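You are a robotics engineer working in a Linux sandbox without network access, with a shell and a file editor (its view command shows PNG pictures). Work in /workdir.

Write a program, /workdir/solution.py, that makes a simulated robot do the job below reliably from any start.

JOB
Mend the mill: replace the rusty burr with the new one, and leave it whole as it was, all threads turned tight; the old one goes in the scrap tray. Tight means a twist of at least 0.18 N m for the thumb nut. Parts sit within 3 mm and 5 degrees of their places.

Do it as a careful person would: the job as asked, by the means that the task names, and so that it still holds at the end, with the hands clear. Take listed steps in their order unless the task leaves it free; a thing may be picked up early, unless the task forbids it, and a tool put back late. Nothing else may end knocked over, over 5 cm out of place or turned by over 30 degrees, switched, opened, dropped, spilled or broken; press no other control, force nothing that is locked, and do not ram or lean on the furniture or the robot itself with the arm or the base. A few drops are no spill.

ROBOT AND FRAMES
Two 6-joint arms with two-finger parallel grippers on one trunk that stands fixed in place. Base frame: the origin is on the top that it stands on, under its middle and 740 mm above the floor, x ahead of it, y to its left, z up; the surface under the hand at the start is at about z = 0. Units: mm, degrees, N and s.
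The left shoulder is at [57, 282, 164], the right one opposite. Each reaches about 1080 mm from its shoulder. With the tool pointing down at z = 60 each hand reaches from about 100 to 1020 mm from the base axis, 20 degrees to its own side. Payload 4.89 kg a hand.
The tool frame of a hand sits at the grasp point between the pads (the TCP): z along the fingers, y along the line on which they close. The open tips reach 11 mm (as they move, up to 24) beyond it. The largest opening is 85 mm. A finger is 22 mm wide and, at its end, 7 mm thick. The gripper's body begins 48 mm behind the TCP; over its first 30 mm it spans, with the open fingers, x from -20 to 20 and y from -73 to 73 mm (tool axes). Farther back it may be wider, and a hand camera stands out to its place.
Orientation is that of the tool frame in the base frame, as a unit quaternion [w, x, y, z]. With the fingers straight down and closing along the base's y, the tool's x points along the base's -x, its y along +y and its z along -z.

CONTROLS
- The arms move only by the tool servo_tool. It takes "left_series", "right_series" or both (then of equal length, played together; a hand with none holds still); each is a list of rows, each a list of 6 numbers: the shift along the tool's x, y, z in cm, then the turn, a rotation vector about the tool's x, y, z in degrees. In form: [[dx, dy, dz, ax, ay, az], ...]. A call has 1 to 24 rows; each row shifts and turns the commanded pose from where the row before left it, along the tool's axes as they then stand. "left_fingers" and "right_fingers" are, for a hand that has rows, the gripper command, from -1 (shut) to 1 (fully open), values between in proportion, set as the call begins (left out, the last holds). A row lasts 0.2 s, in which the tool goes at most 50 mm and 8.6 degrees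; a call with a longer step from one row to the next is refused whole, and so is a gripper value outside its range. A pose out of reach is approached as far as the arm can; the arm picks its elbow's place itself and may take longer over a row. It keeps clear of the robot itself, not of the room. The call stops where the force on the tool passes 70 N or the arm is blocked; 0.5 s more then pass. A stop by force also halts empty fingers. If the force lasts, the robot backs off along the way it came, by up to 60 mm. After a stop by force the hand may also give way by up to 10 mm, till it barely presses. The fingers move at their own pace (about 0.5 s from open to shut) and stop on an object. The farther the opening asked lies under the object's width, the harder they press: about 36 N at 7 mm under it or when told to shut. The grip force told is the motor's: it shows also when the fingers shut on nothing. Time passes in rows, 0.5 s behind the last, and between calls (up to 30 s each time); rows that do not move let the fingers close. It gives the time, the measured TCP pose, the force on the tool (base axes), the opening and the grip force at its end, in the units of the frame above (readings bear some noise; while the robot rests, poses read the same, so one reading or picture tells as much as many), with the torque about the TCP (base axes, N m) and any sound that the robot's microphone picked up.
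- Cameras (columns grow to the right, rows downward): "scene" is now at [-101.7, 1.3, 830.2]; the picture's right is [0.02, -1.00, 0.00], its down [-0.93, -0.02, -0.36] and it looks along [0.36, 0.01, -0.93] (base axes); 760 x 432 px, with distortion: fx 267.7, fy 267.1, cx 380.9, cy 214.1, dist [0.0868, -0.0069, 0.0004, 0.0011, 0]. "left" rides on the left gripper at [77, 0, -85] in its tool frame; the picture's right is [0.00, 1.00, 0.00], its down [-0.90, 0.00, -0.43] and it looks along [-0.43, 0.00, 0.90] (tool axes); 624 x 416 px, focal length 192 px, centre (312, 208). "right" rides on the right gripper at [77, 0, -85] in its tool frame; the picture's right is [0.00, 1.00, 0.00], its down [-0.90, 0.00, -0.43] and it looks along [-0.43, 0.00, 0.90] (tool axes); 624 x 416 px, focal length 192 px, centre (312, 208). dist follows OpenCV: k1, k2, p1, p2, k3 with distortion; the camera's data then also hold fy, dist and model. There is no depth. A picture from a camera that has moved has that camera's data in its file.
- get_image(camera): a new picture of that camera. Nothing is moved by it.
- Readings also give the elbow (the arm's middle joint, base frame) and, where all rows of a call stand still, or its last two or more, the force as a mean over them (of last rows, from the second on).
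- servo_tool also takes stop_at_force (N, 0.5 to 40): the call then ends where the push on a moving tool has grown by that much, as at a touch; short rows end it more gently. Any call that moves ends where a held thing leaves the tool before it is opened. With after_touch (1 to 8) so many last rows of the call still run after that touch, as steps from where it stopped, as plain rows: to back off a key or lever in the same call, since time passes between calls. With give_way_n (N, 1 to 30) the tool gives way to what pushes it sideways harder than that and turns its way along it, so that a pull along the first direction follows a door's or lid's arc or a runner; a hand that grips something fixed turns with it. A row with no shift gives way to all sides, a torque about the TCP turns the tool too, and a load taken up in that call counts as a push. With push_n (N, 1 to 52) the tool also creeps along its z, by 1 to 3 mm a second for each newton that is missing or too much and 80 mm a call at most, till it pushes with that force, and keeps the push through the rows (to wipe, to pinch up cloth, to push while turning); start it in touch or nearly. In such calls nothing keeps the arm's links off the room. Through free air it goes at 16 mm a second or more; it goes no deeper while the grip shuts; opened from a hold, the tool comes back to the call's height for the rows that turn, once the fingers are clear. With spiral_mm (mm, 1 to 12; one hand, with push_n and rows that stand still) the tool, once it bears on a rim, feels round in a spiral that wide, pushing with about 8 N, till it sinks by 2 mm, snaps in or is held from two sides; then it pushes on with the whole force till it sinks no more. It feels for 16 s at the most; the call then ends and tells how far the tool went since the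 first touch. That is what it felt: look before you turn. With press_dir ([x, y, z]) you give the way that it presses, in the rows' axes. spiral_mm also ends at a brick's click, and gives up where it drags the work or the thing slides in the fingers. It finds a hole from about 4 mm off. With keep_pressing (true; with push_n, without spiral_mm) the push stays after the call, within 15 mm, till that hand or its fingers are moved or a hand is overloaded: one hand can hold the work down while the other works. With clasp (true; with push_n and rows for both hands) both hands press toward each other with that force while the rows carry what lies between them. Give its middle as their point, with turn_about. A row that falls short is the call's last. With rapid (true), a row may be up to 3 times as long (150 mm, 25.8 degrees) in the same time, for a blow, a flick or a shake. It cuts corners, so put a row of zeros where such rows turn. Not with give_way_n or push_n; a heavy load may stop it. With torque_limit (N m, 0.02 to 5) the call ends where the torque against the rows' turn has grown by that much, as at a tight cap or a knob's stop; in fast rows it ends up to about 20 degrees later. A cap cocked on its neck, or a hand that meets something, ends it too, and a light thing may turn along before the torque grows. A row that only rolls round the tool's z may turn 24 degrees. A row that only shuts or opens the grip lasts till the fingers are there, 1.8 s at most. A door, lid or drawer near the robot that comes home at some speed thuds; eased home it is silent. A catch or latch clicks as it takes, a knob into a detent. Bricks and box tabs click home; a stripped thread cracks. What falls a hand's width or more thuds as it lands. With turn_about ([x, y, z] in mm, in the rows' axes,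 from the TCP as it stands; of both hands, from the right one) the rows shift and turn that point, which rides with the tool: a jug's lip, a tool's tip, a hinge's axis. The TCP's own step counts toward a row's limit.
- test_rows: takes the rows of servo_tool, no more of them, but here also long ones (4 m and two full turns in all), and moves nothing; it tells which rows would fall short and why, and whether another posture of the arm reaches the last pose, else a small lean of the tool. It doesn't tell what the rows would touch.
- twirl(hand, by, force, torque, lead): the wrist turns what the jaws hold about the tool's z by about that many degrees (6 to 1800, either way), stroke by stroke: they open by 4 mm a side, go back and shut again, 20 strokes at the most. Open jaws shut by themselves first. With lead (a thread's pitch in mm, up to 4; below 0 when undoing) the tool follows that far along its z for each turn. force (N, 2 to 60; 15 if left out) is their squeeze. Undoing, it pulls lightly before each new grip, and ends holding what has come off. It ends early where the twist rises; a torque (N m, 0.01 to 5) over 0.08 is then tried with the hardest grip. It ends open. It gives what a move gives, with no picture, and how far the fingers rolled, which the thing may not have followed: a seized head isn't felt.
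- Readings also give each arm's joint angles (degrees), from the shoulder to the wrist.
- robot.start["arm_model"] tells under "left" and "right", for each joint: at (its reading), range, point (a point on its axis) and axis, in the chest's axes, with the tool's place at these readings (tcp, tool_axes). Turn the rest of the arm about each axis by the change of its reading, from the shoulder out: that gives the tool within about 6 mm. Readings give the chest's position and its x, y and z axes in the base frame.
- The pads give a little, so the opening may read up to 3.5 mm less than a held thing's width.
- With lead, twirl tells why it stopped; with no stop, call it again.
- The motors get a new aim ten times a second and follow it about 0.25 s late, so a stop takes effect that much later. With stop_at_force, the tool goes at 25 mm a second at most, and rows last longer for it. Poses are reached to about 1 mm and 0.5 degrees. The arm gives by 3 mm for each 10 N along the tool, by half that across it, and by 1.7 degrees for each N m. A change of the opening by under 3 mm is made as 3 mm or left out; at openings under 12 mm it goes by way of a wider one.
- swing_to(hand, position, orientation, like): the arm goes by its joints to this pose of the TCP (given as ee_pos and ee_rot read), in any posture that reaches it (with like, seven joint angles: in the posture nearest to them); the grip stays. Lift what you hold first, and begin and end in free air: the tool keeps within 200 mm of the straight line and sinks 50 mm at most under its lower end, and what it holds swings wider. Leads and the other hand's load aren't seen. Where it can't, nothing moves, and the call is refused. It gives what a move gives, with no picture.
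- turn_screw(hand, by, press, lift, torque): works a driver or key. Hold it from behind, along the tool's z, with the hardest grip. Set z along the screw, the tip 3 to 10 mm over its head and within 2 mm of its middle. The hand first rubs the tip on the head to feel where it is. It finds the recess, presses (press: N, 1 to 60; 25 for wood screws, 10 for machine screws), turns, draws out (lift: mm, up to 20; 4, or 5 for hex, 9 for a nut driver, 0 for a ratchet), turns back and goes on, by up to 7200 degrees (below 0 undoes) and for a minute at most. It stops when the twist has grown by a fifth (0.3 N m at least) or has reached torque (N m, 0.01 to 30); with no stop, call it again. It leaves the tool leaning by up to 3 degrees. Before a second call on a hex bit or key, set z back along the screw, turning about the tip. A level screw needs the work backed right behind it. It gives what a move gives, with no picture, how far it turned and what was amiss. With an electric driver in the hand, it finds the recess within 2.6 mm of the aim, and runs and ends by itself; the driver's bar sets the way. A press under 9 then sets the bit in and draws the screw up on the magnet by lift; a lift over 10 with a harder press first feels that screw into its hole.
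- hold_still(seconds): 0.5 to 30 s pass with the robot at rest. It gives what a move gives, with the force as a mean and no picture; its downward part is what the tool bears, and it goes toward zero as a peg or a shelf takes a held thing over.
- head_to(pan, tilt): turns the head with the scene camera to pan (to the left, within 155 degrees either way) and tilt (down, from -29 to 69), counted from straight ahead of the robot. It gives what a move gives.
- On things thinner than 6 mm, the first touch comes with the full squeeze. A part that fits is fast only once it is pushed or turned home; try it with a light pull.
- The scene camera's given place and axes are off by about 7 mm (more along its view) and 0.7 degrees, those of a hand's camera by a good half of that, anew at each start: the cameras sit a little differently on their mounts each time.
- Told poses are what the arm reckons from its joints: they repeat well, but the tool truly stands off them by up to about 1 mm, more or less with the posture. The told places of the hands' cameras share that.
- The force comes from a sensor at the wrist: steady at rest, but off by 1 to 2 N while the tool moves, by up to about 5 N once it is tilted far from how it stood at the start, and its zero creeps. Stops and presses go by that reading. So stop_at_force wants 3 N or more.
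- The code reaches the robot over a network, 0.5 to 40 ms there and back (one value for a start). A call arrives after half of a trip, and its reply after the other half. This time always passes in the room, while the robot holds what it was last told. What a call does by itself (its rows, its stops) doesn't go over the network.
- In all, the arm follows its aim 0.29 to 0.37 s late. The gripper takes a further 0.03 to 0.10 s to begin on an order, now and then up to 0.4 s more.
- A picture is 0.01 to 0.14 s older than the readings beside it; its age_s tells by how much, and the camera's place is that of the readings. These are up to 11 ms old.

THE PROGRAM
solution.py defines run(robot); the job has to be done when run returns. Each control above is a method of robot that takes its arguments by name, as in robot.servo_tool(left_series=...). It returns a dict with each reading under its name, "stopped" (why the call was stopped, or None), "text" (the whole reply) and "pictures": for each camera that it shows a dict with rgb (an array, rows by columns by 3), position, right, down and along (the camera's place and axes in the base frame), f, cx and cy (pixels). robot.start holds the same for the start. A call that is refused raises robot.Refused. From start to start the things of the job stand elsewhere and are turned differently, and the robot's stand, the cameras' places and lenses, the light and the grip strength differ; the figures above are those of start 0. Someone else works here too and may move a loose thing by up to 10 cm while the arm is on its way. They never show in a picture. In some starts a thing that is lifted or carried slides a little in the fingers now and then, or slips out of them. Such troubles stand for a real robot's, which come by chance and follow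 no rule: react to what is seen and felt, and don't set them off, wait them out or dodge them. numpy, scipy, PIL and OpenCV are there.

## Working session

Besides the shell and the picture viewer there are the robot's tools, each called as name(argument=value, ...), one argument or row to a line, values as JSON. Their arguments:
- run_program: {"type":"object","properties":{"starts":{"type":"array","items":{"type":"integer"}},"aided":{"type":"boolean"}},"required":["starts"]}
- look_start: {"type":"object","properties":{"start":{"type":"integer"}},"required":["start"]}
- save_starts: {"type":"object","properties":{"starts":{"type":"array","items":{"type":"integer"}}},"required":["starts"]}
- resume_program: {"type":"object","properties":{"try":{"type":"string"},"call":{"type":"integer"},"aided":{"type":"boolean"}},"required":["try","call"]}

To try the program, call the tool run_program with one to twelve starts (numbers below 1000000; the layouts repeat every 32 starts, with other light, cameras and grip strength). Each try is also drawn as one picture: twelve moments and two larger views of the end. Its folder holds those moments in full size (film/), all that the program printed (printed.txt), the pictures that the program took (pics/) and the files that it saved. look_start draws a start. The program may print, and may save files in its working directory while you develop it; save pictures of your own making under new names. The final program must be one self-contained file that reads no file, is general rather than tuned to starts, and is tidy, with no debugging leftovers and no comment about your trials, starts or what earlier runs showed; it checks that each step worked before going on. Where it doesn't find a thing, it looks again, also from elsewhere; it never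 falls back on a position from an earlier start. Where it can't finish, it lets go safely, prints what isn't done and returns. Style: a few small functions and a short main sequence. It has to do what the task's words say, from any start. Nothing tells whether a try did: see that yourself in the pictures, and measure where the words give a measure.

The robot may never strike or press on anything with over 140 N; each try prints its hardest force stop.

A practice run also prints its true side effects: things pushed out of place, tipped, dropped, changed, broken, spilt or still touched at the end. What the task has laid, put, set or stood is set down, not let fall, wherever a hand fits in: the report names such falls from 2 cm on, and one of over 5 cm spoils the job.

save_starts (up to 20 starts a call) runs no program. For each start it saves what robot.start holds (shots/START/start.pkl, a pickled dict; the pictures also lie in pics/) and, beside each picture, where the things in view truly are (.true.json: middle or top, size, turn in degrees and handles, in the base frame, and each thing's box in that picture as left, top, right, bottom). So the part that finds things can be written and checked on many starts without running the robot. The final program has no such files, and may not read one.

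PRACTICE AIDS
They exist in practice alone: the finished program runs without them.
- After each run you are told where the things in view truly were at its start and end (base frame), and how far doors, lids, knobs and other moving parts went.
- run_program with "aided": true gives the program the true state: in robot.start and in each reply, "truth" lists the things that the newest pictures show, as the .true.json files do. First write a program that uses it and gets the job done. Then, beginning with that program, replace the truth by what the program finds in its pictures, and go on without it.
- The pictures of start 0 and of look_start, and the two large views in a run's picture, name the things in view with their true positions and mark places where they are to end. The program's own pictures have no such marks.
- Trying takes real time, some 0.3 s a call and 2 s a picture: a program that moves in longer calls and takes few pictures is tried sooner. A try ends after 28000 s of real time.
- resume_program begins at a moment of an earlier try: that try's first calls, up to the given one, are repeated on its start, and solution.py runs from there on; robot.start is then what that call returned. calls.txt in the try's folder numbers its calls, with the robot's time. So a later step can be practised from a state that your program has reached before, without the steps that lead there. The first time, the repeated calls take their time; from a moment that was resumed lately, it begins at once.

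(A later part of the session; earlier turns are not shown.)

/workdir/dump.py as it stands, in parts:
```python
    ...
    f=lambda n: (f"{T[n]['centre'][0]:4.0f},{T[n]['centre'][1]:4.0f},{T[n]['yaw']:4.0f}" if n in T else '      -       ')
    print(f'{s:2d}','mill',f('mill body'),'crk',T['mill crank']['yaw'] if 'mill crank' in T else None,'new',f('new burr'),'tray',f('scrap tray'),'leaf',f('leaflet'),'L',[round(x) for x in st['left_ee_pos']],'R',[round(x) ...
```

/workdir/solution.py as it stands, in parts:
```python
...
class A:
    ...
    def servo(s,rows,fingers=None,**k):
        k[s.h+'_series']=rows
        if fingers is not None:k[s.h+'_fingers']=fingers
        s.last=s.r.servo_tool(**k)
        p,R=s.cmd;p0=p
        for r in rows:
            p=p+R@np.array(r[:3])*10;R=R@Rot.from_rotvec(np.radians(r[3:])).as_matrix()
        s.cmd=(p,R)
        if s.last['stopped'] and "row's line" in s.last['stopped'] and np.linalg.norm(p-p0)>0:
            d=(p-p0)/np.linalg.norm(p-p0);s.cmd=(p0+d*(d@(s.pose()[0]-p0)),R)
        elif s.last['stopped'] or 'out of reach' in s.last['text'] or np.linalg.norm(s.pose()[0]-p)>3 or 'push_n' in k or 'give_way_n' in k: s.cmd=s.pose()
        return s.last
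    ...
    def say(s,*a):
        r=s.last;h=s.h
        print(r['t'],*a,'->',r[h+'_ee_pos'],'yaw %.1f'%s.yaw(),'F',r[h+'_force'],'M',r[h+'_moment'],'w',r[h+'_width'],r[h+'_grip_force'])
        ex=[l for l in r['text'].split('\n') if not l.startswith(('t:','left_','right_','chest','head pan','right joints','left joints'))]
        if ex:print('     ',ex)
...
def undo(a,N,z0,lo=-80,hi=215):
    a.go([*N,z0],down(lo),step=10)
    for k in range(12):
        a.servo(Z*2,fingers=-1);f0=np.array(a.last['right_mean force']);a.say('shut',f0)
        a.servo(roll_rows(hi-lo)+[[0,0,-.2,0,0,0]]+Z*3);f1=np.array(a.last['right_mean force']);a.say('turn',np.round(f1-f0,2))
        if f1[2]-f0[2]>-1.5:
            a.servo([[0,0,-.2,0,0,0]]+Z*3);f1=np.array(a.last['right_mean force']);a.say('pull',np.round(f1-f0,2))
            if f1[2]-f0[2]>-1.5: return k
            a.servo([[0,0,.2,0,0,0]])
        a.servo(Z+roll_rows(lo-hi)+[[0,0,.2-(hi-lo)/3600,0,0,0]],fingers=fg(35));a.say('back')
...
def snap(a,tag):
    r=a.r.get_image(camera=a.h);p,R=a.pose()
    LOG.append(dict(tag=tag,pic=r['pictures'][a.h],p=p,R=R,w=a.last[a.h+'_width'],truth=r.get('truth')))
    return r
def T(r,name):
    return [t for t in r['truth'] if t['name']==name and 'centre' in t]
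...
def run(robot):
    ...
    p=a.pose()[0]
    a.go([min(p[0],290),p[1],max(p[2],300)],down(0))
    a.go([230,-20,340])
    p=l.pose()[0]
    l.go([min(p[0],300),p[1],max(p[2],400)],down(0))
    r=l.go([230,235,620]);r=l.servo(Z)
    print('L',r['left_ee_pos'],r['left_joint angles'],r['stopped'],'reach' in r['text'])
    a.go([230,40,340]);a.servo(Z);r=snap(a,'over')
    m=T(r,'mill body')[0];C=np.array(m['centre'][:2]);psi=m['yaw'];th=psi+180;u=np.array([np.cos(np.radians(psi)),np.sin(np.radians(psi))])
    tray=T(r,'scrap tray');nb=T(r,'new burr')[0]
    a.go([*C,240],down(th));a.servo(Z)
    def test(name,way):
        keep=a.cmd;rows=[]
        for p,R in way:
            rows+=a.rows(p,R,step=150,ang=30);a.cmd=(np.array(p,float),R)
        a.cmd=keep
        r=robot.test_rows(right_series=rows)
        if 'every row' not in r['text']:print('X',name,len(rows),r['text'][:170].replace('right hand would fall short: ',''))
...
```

```bash
cd /workdir; df -h . | tail -1; cat > /tmp/t1.py <<'E'
import pickle,glob,numpy as np,cv2
rows=[]
for f in sorted(glob.glob('runs/018_*/log.pkl'))+sorted(glob.glob('runs/017_*/log.pkl')):
    L=pickle.load(open(f,'rb'))[0];im=L['pic']['rgb']
    g=cv2.GaussianBlur(im.astype(np.float32),(0,0),1)+4
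    l=np.log(g)
    a=l[...,2]-l[...,0]; b=l[...,1]-(l[...,0]+l[...,2])/2
    roi=(slice(30,230),slice(150,470))
    print(f,np.median(im[roi].reshape(-1,3),0),np.median(a[roi]).round(2),np.median(b[roi]).round(2))
    v=cv2.applyColorMap(np.clip(a*250+128,0,255).astype(np.uint8),cv2.COLORMAP_JET)
    rows.append(np.hstack([im[:280,:,::-1],v[:280]]))
M=np.vstack([np.hstack(rows[i:i+2]) for i in range(0,12,2)])
cv2.imwrite('/tmp/a.png',cv2.resize(M,None,fx=.8,fy=.8,interpolation=cv2.INTER_AREA))
E
python /tmp/t1.py
```

```text
/dev/vda        252G  1.8G   80G   3% /
runs/018_start1/log.pkl [ 99. 113. 107.] 0.14 0.08
runs/018_start11/log.pkl [108. 116. 110.] 0.08 0.05
runs/018_start13/log.pkl [117. 126. 121.] 0.06 0.05
runs/018_start16/log.pkl [120. 139. 147.] 0.19 0.04
runs/018_start19/log.pkl [115. 125. 124.] 0.11 0.05
runs/018_start23/log.pkl [108. 119. 119.] 0.09 0.05
runs/018_start28/log.pkl [141. 152. 146.] 0.06 0.05
runs/018_start6/log.pkl [112. 122. 118.] 0.07 0.05
runs/017_start1/log.pkl [106. 121. 116.] 0.13 0.08
runs/017_start11/log.pkl [108. 116. 111.] 0.08 0.05
runs/017_start19/log.pkl [121. 131. 129.] 0.11 0.05
runs/017_start3/log.pkl [124. 144. 148.] 0.17 0.05
```

View /tmp/a.png

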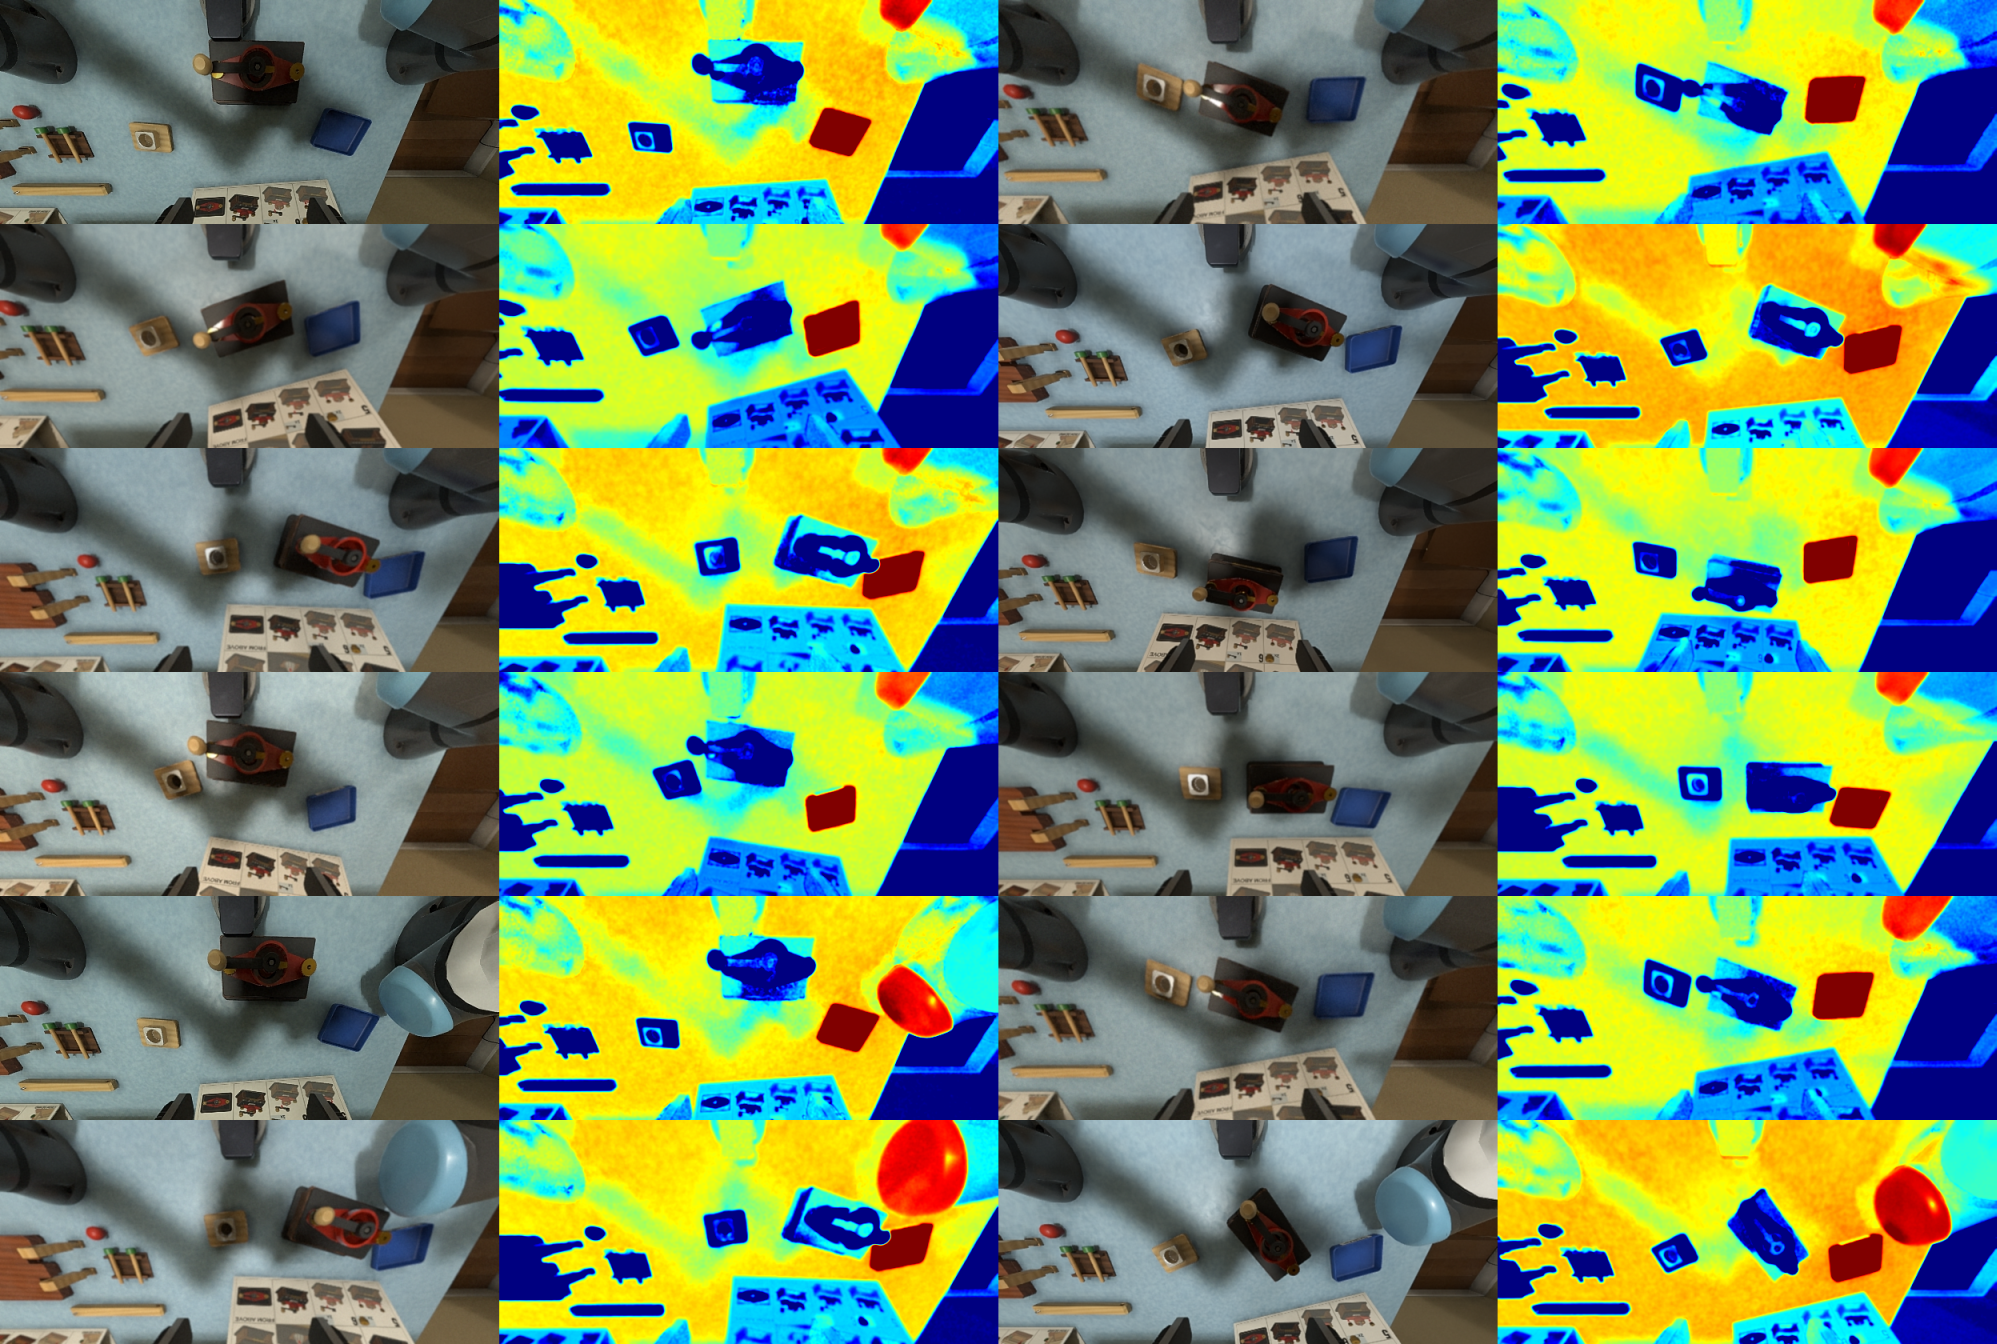

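```bash
cd /workdir; cat > a1.py <<'E'
import numpy as np, cv2, pickle
from scipy.spatial.transform import Rotation as Rot
STILL=[[0.]*6]
TRAVEL=220
def down(yaw): return Rot.from_euler('z',yaw,degrees=True).as_matrix()@np.diag([-1.,1,-1])
def yaw_of(R): return (np.degrees(np.arctan2(R[0,1]*-1,R[1,1]))+120)%360-120
def unit(a): return np.array([np.cos(np.radians(a)),np.sin(np.radians(a))])
LOG=[]
class Hand:
    def __init__(s,robot,side):
        s.robot,s.side,s.reply=robot,side,robot.start;s.aim=s.pose();s.n=0
    def read(s,k): return np.array(s.reply[s.side+'_'+k],float)
    def pose(s): return s.read('ee_pos'),Rot.from_quat(np.roll(s.read('ee_rot'),-1)).as_matrix()
    def play(s,rows,opening=None,**k):
        k[s.side+'_series']=[[float(v) for v in r] for r in rows]
        if opening is not None:k[s.side+'_fingers']=float(np.clip(opening/42.5-1,-1,1))
        r=s.reply=s.robot.servo_tool(**k)
        p,R=s.aim;p0=p
        for row in rows:
            p=p+R@np.array(row[:3])*10;R=R@Rot.from_rotvec(row[3:],degrees=True).as_matrix()
        s.aim=(p,R)
        if r['stopped'] and "row's line" in r['stopped'] and np.linalg.norm(p-p0)>0:
            d=(p-p0)/np.linalg.norm(p-p0);s.aim=(p0+d*(d@(s.pose()[0]-p0)),R)
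        elif r['stopped'] or 'out of reach' in r['text'] or np.linalg.norm(s.pose()[0]-p)>3 or 'push_n' in k: s.aim=s.pose()
        ex=[l for l in r['text'].split('\n') if not l.startswith(('t:','left_','right_','chest','head pan','right joints','left joints'))]
        LOG.append(dict(tag='move',t=r['t'],p=s.pose()[0],yaw=yaw_of(s.pose()[1]),F=s.read('force'),M=s.read('moment'),w=float(s.read('width')),ex=ex,stopped=r['stopped']))
        return r
    def rows(s,p,R,step=40):
        p0,R0=s.aim;y0,y1=yaw_of(R0),yaw_of(R)
        l0=down(y0).T@R0;rv=Rot.from_matrix(l0.T@down(y1).T@R).as_rotvec()
        n=max(1,int(np.ceil(max(np.linalg.norm(p-p0)/step,(abs(y1-y0)+np.degrees(np.linalg.norm(rv)))/8.4))))
        Rs=[down(y0+(y1-y0)*i/n)@l0@Rot.from_rotvec(rv*i/n).as_matrix() for i in range(n+1)]
        return [[*(a.T@(p-p0)/n/10),*Rot.from_matrix(a.T@b).as_rotvec(degrees=True)] for a,b in zip(Rs,Rs[1:])]
    def move(s,p,yaw=None,opening=None,step=40,settle=1,**k):
        rows=s.rows(np.array(p,float),s.aim[1] if yaw is None else down(yaw),step)+STILL*settle
        for i in range(0,len(rows),24):
            r=s.play(rows[i:i+24],opening,**k)
            if r['stopped']:break
        return r
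    def height(s,z,**k): return s.move([*s.aim[0][:2],z],**k)
    def grip(s,w): s.play(STILL*2,w);return float(s.read('width'))
    def look(s,tag):
        r=s.robot.get_image(camera=s.side);p,R=s.pose();s.n+=1
        pic=r['pictures'][s.side]
        LOG.append(dict(tag=tag,t=s.reply['t'],n=s.n,pic={k:v for k,v in pic.items() if k!='rgb'},p=p,R=R,w=float(s.read('width')),truth=r.get('truth')))
        for t in r['truth']:
            if 'centre' in t and t['name']!='thumb nut':KNOWN[t['name']]=t
        return r
KNOWN={}
def roll(deg):
    n=int(np.ceil(abs(deg)/23.9));return [[0,0,0,0,0,-deg/n]]*n
def origin(r,name,near):
    ts=[t for t in r['truth'] if t['name']==name and 'centre' in t] or ([KNOWN[name]] if name in KNOWN else [])
    if not ts:return None
    out=[]
    for t in ts:
        c=np.array(t['centre'][:2],float)
        if name=='mill crank':c=c-37.7*unit(t['yaw'])
        out.append((c,t['yaw'],t))
    return min(out,key=lambda o:np.linalg.norm(o[0]-near))
GX,GY=np.meshgrid(np.arange(0,520,5.),np.arange(-400,520,5.),indexing='ij')
def table_map(pic):
    l=np.log(cv2.GaussianBlur(pic['rgb'].astype(np.float32),(0,0),.7)+4)
    a=l[...,2]-l[...,0];v=l[...,1];roi=(slice(20,220),slice(150,470))
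    a0=np.percentile(a[roi],60);v0=np.percentile(v[roi],70)
    m=((a>a0-.25)&(a<a0+.22)&(v>v0-1.05)).astype(np.uint8);m[235:]=0
    d=np.stack([GX,GY,0*GX],-1)-np.array(pic['position']);z=d@np.array(pic['along'])
    u=pic['cx']+pic['f']*(d@np.array(pic['right']))/z;w=pic['cy']+pic['f']*(d@np.array(pic['down']))/z
    return (cv2.remap(m,u.astype(np.float32),w.astype(np.float32),cv2.INTER_NEAREST)>0)&(z>0)
def box_mask(c,yaw,hx,hy):
    u=unit(yaw);dx,dy=GX-c[0],GY-c[1]
    return (abs(dx*u[0]+dy*u[1])<hx)&(abs(dy*u[0]-dx*u[1])<hy)
FOOT={'red hopper':[(0,0,35),(35,0,28),(-35,0,28),(66,0,16),(-66,0,16),(0,46,16),(0,-46,16)],
      'mill crank':[(0,0,18),(40,0,16),(75,0,16),(0,28,16),(0,-28,16)],
      'thumb nut':[(0,0,18),(0,28,16),(0,-28,16)]}
BODY=[(0,40,40),(0,-40,40),(77,0,40)]
def park_spot(free,tall,name,C,th):
    D=[cv2.distanceTransform(m.astype(np.uint8),cv2.DIST_L2,5)*5 for m in (free,~tall)]
    best=None
    for yaw in (th,0,45,90,135):
        ex,ey=-unit(yaw),unit(yaw+90);cl=np.full(GX.shape,25.)
        for d,discs in zip(D,(FOOT[name],BODY)):
            for x,y,r in discs:
                o=(x*ex+y*ey)/5
                cl=np.minimum(cl,cv2.warpAffine(d,np.float32([[1,0,-o[1]],[0,1,-o[0]]]),d.shape[::-1])-r)
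        ok=(np.hypot(GX-60,GY+420)>275)&(np.hypot(GX-60,GY-420)>270)&(GX<410)&(GX>110)
        sc=np.where(ok,cl-.04*np.hypot(GX-C[0],GY-C[1])-.01*abs(yaw-th),-1e9);i=np.unravel_index(sc.argmax(),sc.shape)
        if best is None or sc[i]>best[0]:best=(sc[i],np.array([GX[i],GY[i]]),yaw,cl[i])
    _,p,yaw,cl=best
    for x,y,r in FOOT[name]:
        if y==0:q=p-x*unit(yaw);free&=np.hypot(GX-q[0],GY-q[1])>r
    print('spot',name,p,round(yaw),round(cl))
    return p,yaw
SPEC={'mill crank':(25.6,42,23.2,360),'thumb nut':(32,42,25.6,0),'red hopper':(38.3,78,60.1,180),'rusty burr':(37,64,46.1,90),'new burr':(37,64,46.1,90)}
class Fail(Exception):pass
def pick(h,name,xy,yaw,z0):
    gz,op,w,sym=SPEC[name]
    h.height(TRAVEL,settle=0);h.move([*xy,TRAVEL],yaw,op)
    hover=max(z0+gz+50,190 if z0>60 else 0)
    h.look('far '+name);h.height(min(hover,TRAVEL))
    for k in range(3):
        o=origin(h.look('pre '+name),name,xy)
        if o is None:raise Fail('no '+name)
        d=np.linalg.norm(o[0]-xy)
        if sym: yaw=yaw+(o[1]+180-yaw+sym/2)%sym-sym/2
        if d>2.5:print('MOVED',name,xy.round(1),o[0].round(1),o[2]['yaw'],o[2]['tilt'],h.reply['t'])
        if d>1:xy=o[0]
        h.move([*xy,h.aim[0][2]],yaw)
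        if d<4:break
    h.height(z0+gz+12,step=25,settle=0);h.look('low '+name);h.height(z0+gz,step=6,stop_at_force=8)
    got=h.grip(0)
    if abs(got-w)>3:raise Fail('grip %s %.1f'%(name,got))
    h.look('grip '+name)
    return yaw
def lift(h,name):
    h.height(h.aim[0][2]+15,step=8,settle=0);h.height(TRAVEL,step=30);h.look('held '+name);check(h,name)
def check(h,name):
    if abs(h.read('width')-SPEC[name][2])>3:h.look('lost');raise Fail('lost %s at %.1f'%(name,h.reply['t']))
def put(h,name,xy,yaw,z0,force=5,release=True):
    gz,op,w,sym=SPEC[name]
    h.move([*xy,TRAVEL],yaw);h.look('carry '+name);check(h,name)
    h.height(z0+gz+(25 if z0>20 or name=='thumb nut' else 40),step=25);h.look('over '+name);check(h,name)
    h.height(z0+gz-3,step=4,stop_at_force=force,settle=0)
    print('put',name,'dz %.1f'%(h.pose()[0][2]-z0-gz),h.read('force'),h.reply['t'])
    h.look('down '+name)
    if release:h.grip(op);h.height(h.aim[0][2]+45,step=15);h.look('left '+name)
def undo(h,lo=-80,hi=210):
    h.grip(36);h.move(h.aim[0],lo)
    for k in range(12):
        h.grip(0);f0=h.read('mean force')
        h.play(roll(hi-lo)+([[0,0,-.2,0,0,0]]+STILL*3 if k>4 else []))
        if k>4:
            f1=h.read('mean force')
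            if f1[2]-f0[2]>-2:
                h.play([[0,0,-.2,0,0,0]]+STILL*3);f1=h.read('mean force')
                if f1[2]-f0[2]>-2:print('off after',k+1);return
                h.play([[0,0,.2,0,0,0]])
        h.play(STILL+roll(lo-hi)+[[0,0,(.2 if k>4 else 0)-(hi-lo)/3600,0,0,0]],36)
    raise Fail('undo')
def doup(h,lo=-80,hi=210):
    total=0
    for k in range(12):
        y=yaw_of(h.aim[1]);h.grip(0)
        r=h.play(roll(lo-y),torque_limit=.1);total+=y-yaw_of(h.pose()[1])
        if r['stopped']:break
        h.play(STILL+roll(hi-lo)+[[0,0,(y-lo)/3600,0,0,0]],36)
    h.grip(36);h.move([*h.aim[0][:2],136],120);m0=h.read('moment')[2];h.grip(0)
    for k in range(20):
        h.play(roll(-4)+STILL)
        if h.read('moment')[2]-m0>.26:break
    print('tight',round(total),k,h.read('moment')[2]-m0)
    h.grip(42);h.height(190);h.look('tight')
def job(robot):
    h=Hand(robot,'right');l=Hand(robot,'left')
    p=h.aim[0];h.move([min(p[0],290),p[1],max(p[2],300)],0,settle=0)
    h.move([330,-170,300],0);r1=h.look('side')
    p=l.aim[0];l.move([min(p[0],300),p[1],max(p[2],400)],0,settle=0);l.move([230,235,620])
    h.move([240,60,340]);r2=h.look('over')
    free=table_map(r1['pictures']['right'])|table_map(r2['pictures']['right'])
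    C,psi,_=origin(r2,'mill body',0);th=psi+180
    for yaw,z in((200,240),(120,215),(20,240),(th,215)):
        h.move([*C,z],yaw);r=h.look('mill');free|=table_map(r['pictures']['right'])
    def mill():
        c,y,_=origin({'truth':[]},'mill body',0);return c,y
    C,psi=mill();th=psi+180
    b=KNOWN.get('maple block',KNOWN['new burr'])
    free&=~box_mask(C,psi,97,62)&~box_mask([0,0],0,60,55)
    tall=~free&~box_mask(b['centre'],b['yaw'],75,62)&(GY>-270)
    tall=cv2.morphologyEx(tall.astype(np.uint8),cv2.MORPH_OPEN,np.ones((5,5),np.uint8))>0
    f0=free.copy()
    spots=[park_spot(free,tall,n,C,th) for n in('red hopper','mill crank','thumb nut','thumb nut')]
    cv2.imwrite('free.png',np.dstack([f0,free,tall])[::-1,::-1].astype(np.uint8)*255)
    pick(h,'mill crank',C,th,147.4);lift(h,'mill crank');put(h,'mill crank',*spots[1],0)
    for s,spot in zip((1,-1),spots[2:]):
        C,psi=mill()
        pick(h,'thumb nut',C+s*66*unit(psi),th if s>0 else th-180 if th>90 else th+130,104);undo(h);lift(h,'thumb nut');put(h,'thumb nut',*spot,0)
    C,psi=mill();pick(h,'red hopper',C,th,100);lift(h,'red hopper');put(h,'red hopper',*spots[0],0)
    C,psi=mill();pick(h,'rusty burr',C,th,78);lift(h,'rusty burr')
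    h.move([220,200,260],180);h.look('tray');t=KNOWN['scrap tray']
    put(h,'rusty burr',np.array(t['centre'][:2]),(t['yaw']-100)%90+100,4)
    b=KNOWN['new burr'];y=pick(h,'new burr',np.array(b['centre'][:2]),(b['yaw']-45)%90+45,20);lift(h,'new burr')
    C,psi=mill();th=psi+180;h.move([*C,TRAVEL],th);h.look('carry new burr');C,psi=mill();th=psi+180;put(h,'new burr',C,th,78,6)
    pick(h,'red hopper',*spots[0],0);lift(h,'red hopper');C,psi=mill();put(h,'red hopper',C,psi+180,100,6)
    for s,spot in zip((1,-1),spots[2:]):
        pick(h,'thumb nut',*spot,0);lift(h,'thumb nut');C,psi=mill()
        put(h,'thumb nut',C+s*66*unit(psi),th if s>0 else 200,110,5,False);doup(h)
    pick(h,'mill crank',*spots[1],0);lift(h,'mill crank');C,psi=mill();put(h,'mill crank',C,psi+180,147.4,12)
    h.height(260);h.look('end')
def run(robot):
    try:job(robot)
    except Fail as e:print('FAIL',e)
    finally:pickle.dump(LOG,open('log.pkl','wb'))
E
cp a1.py solution.py
```

```text
(no output)
```

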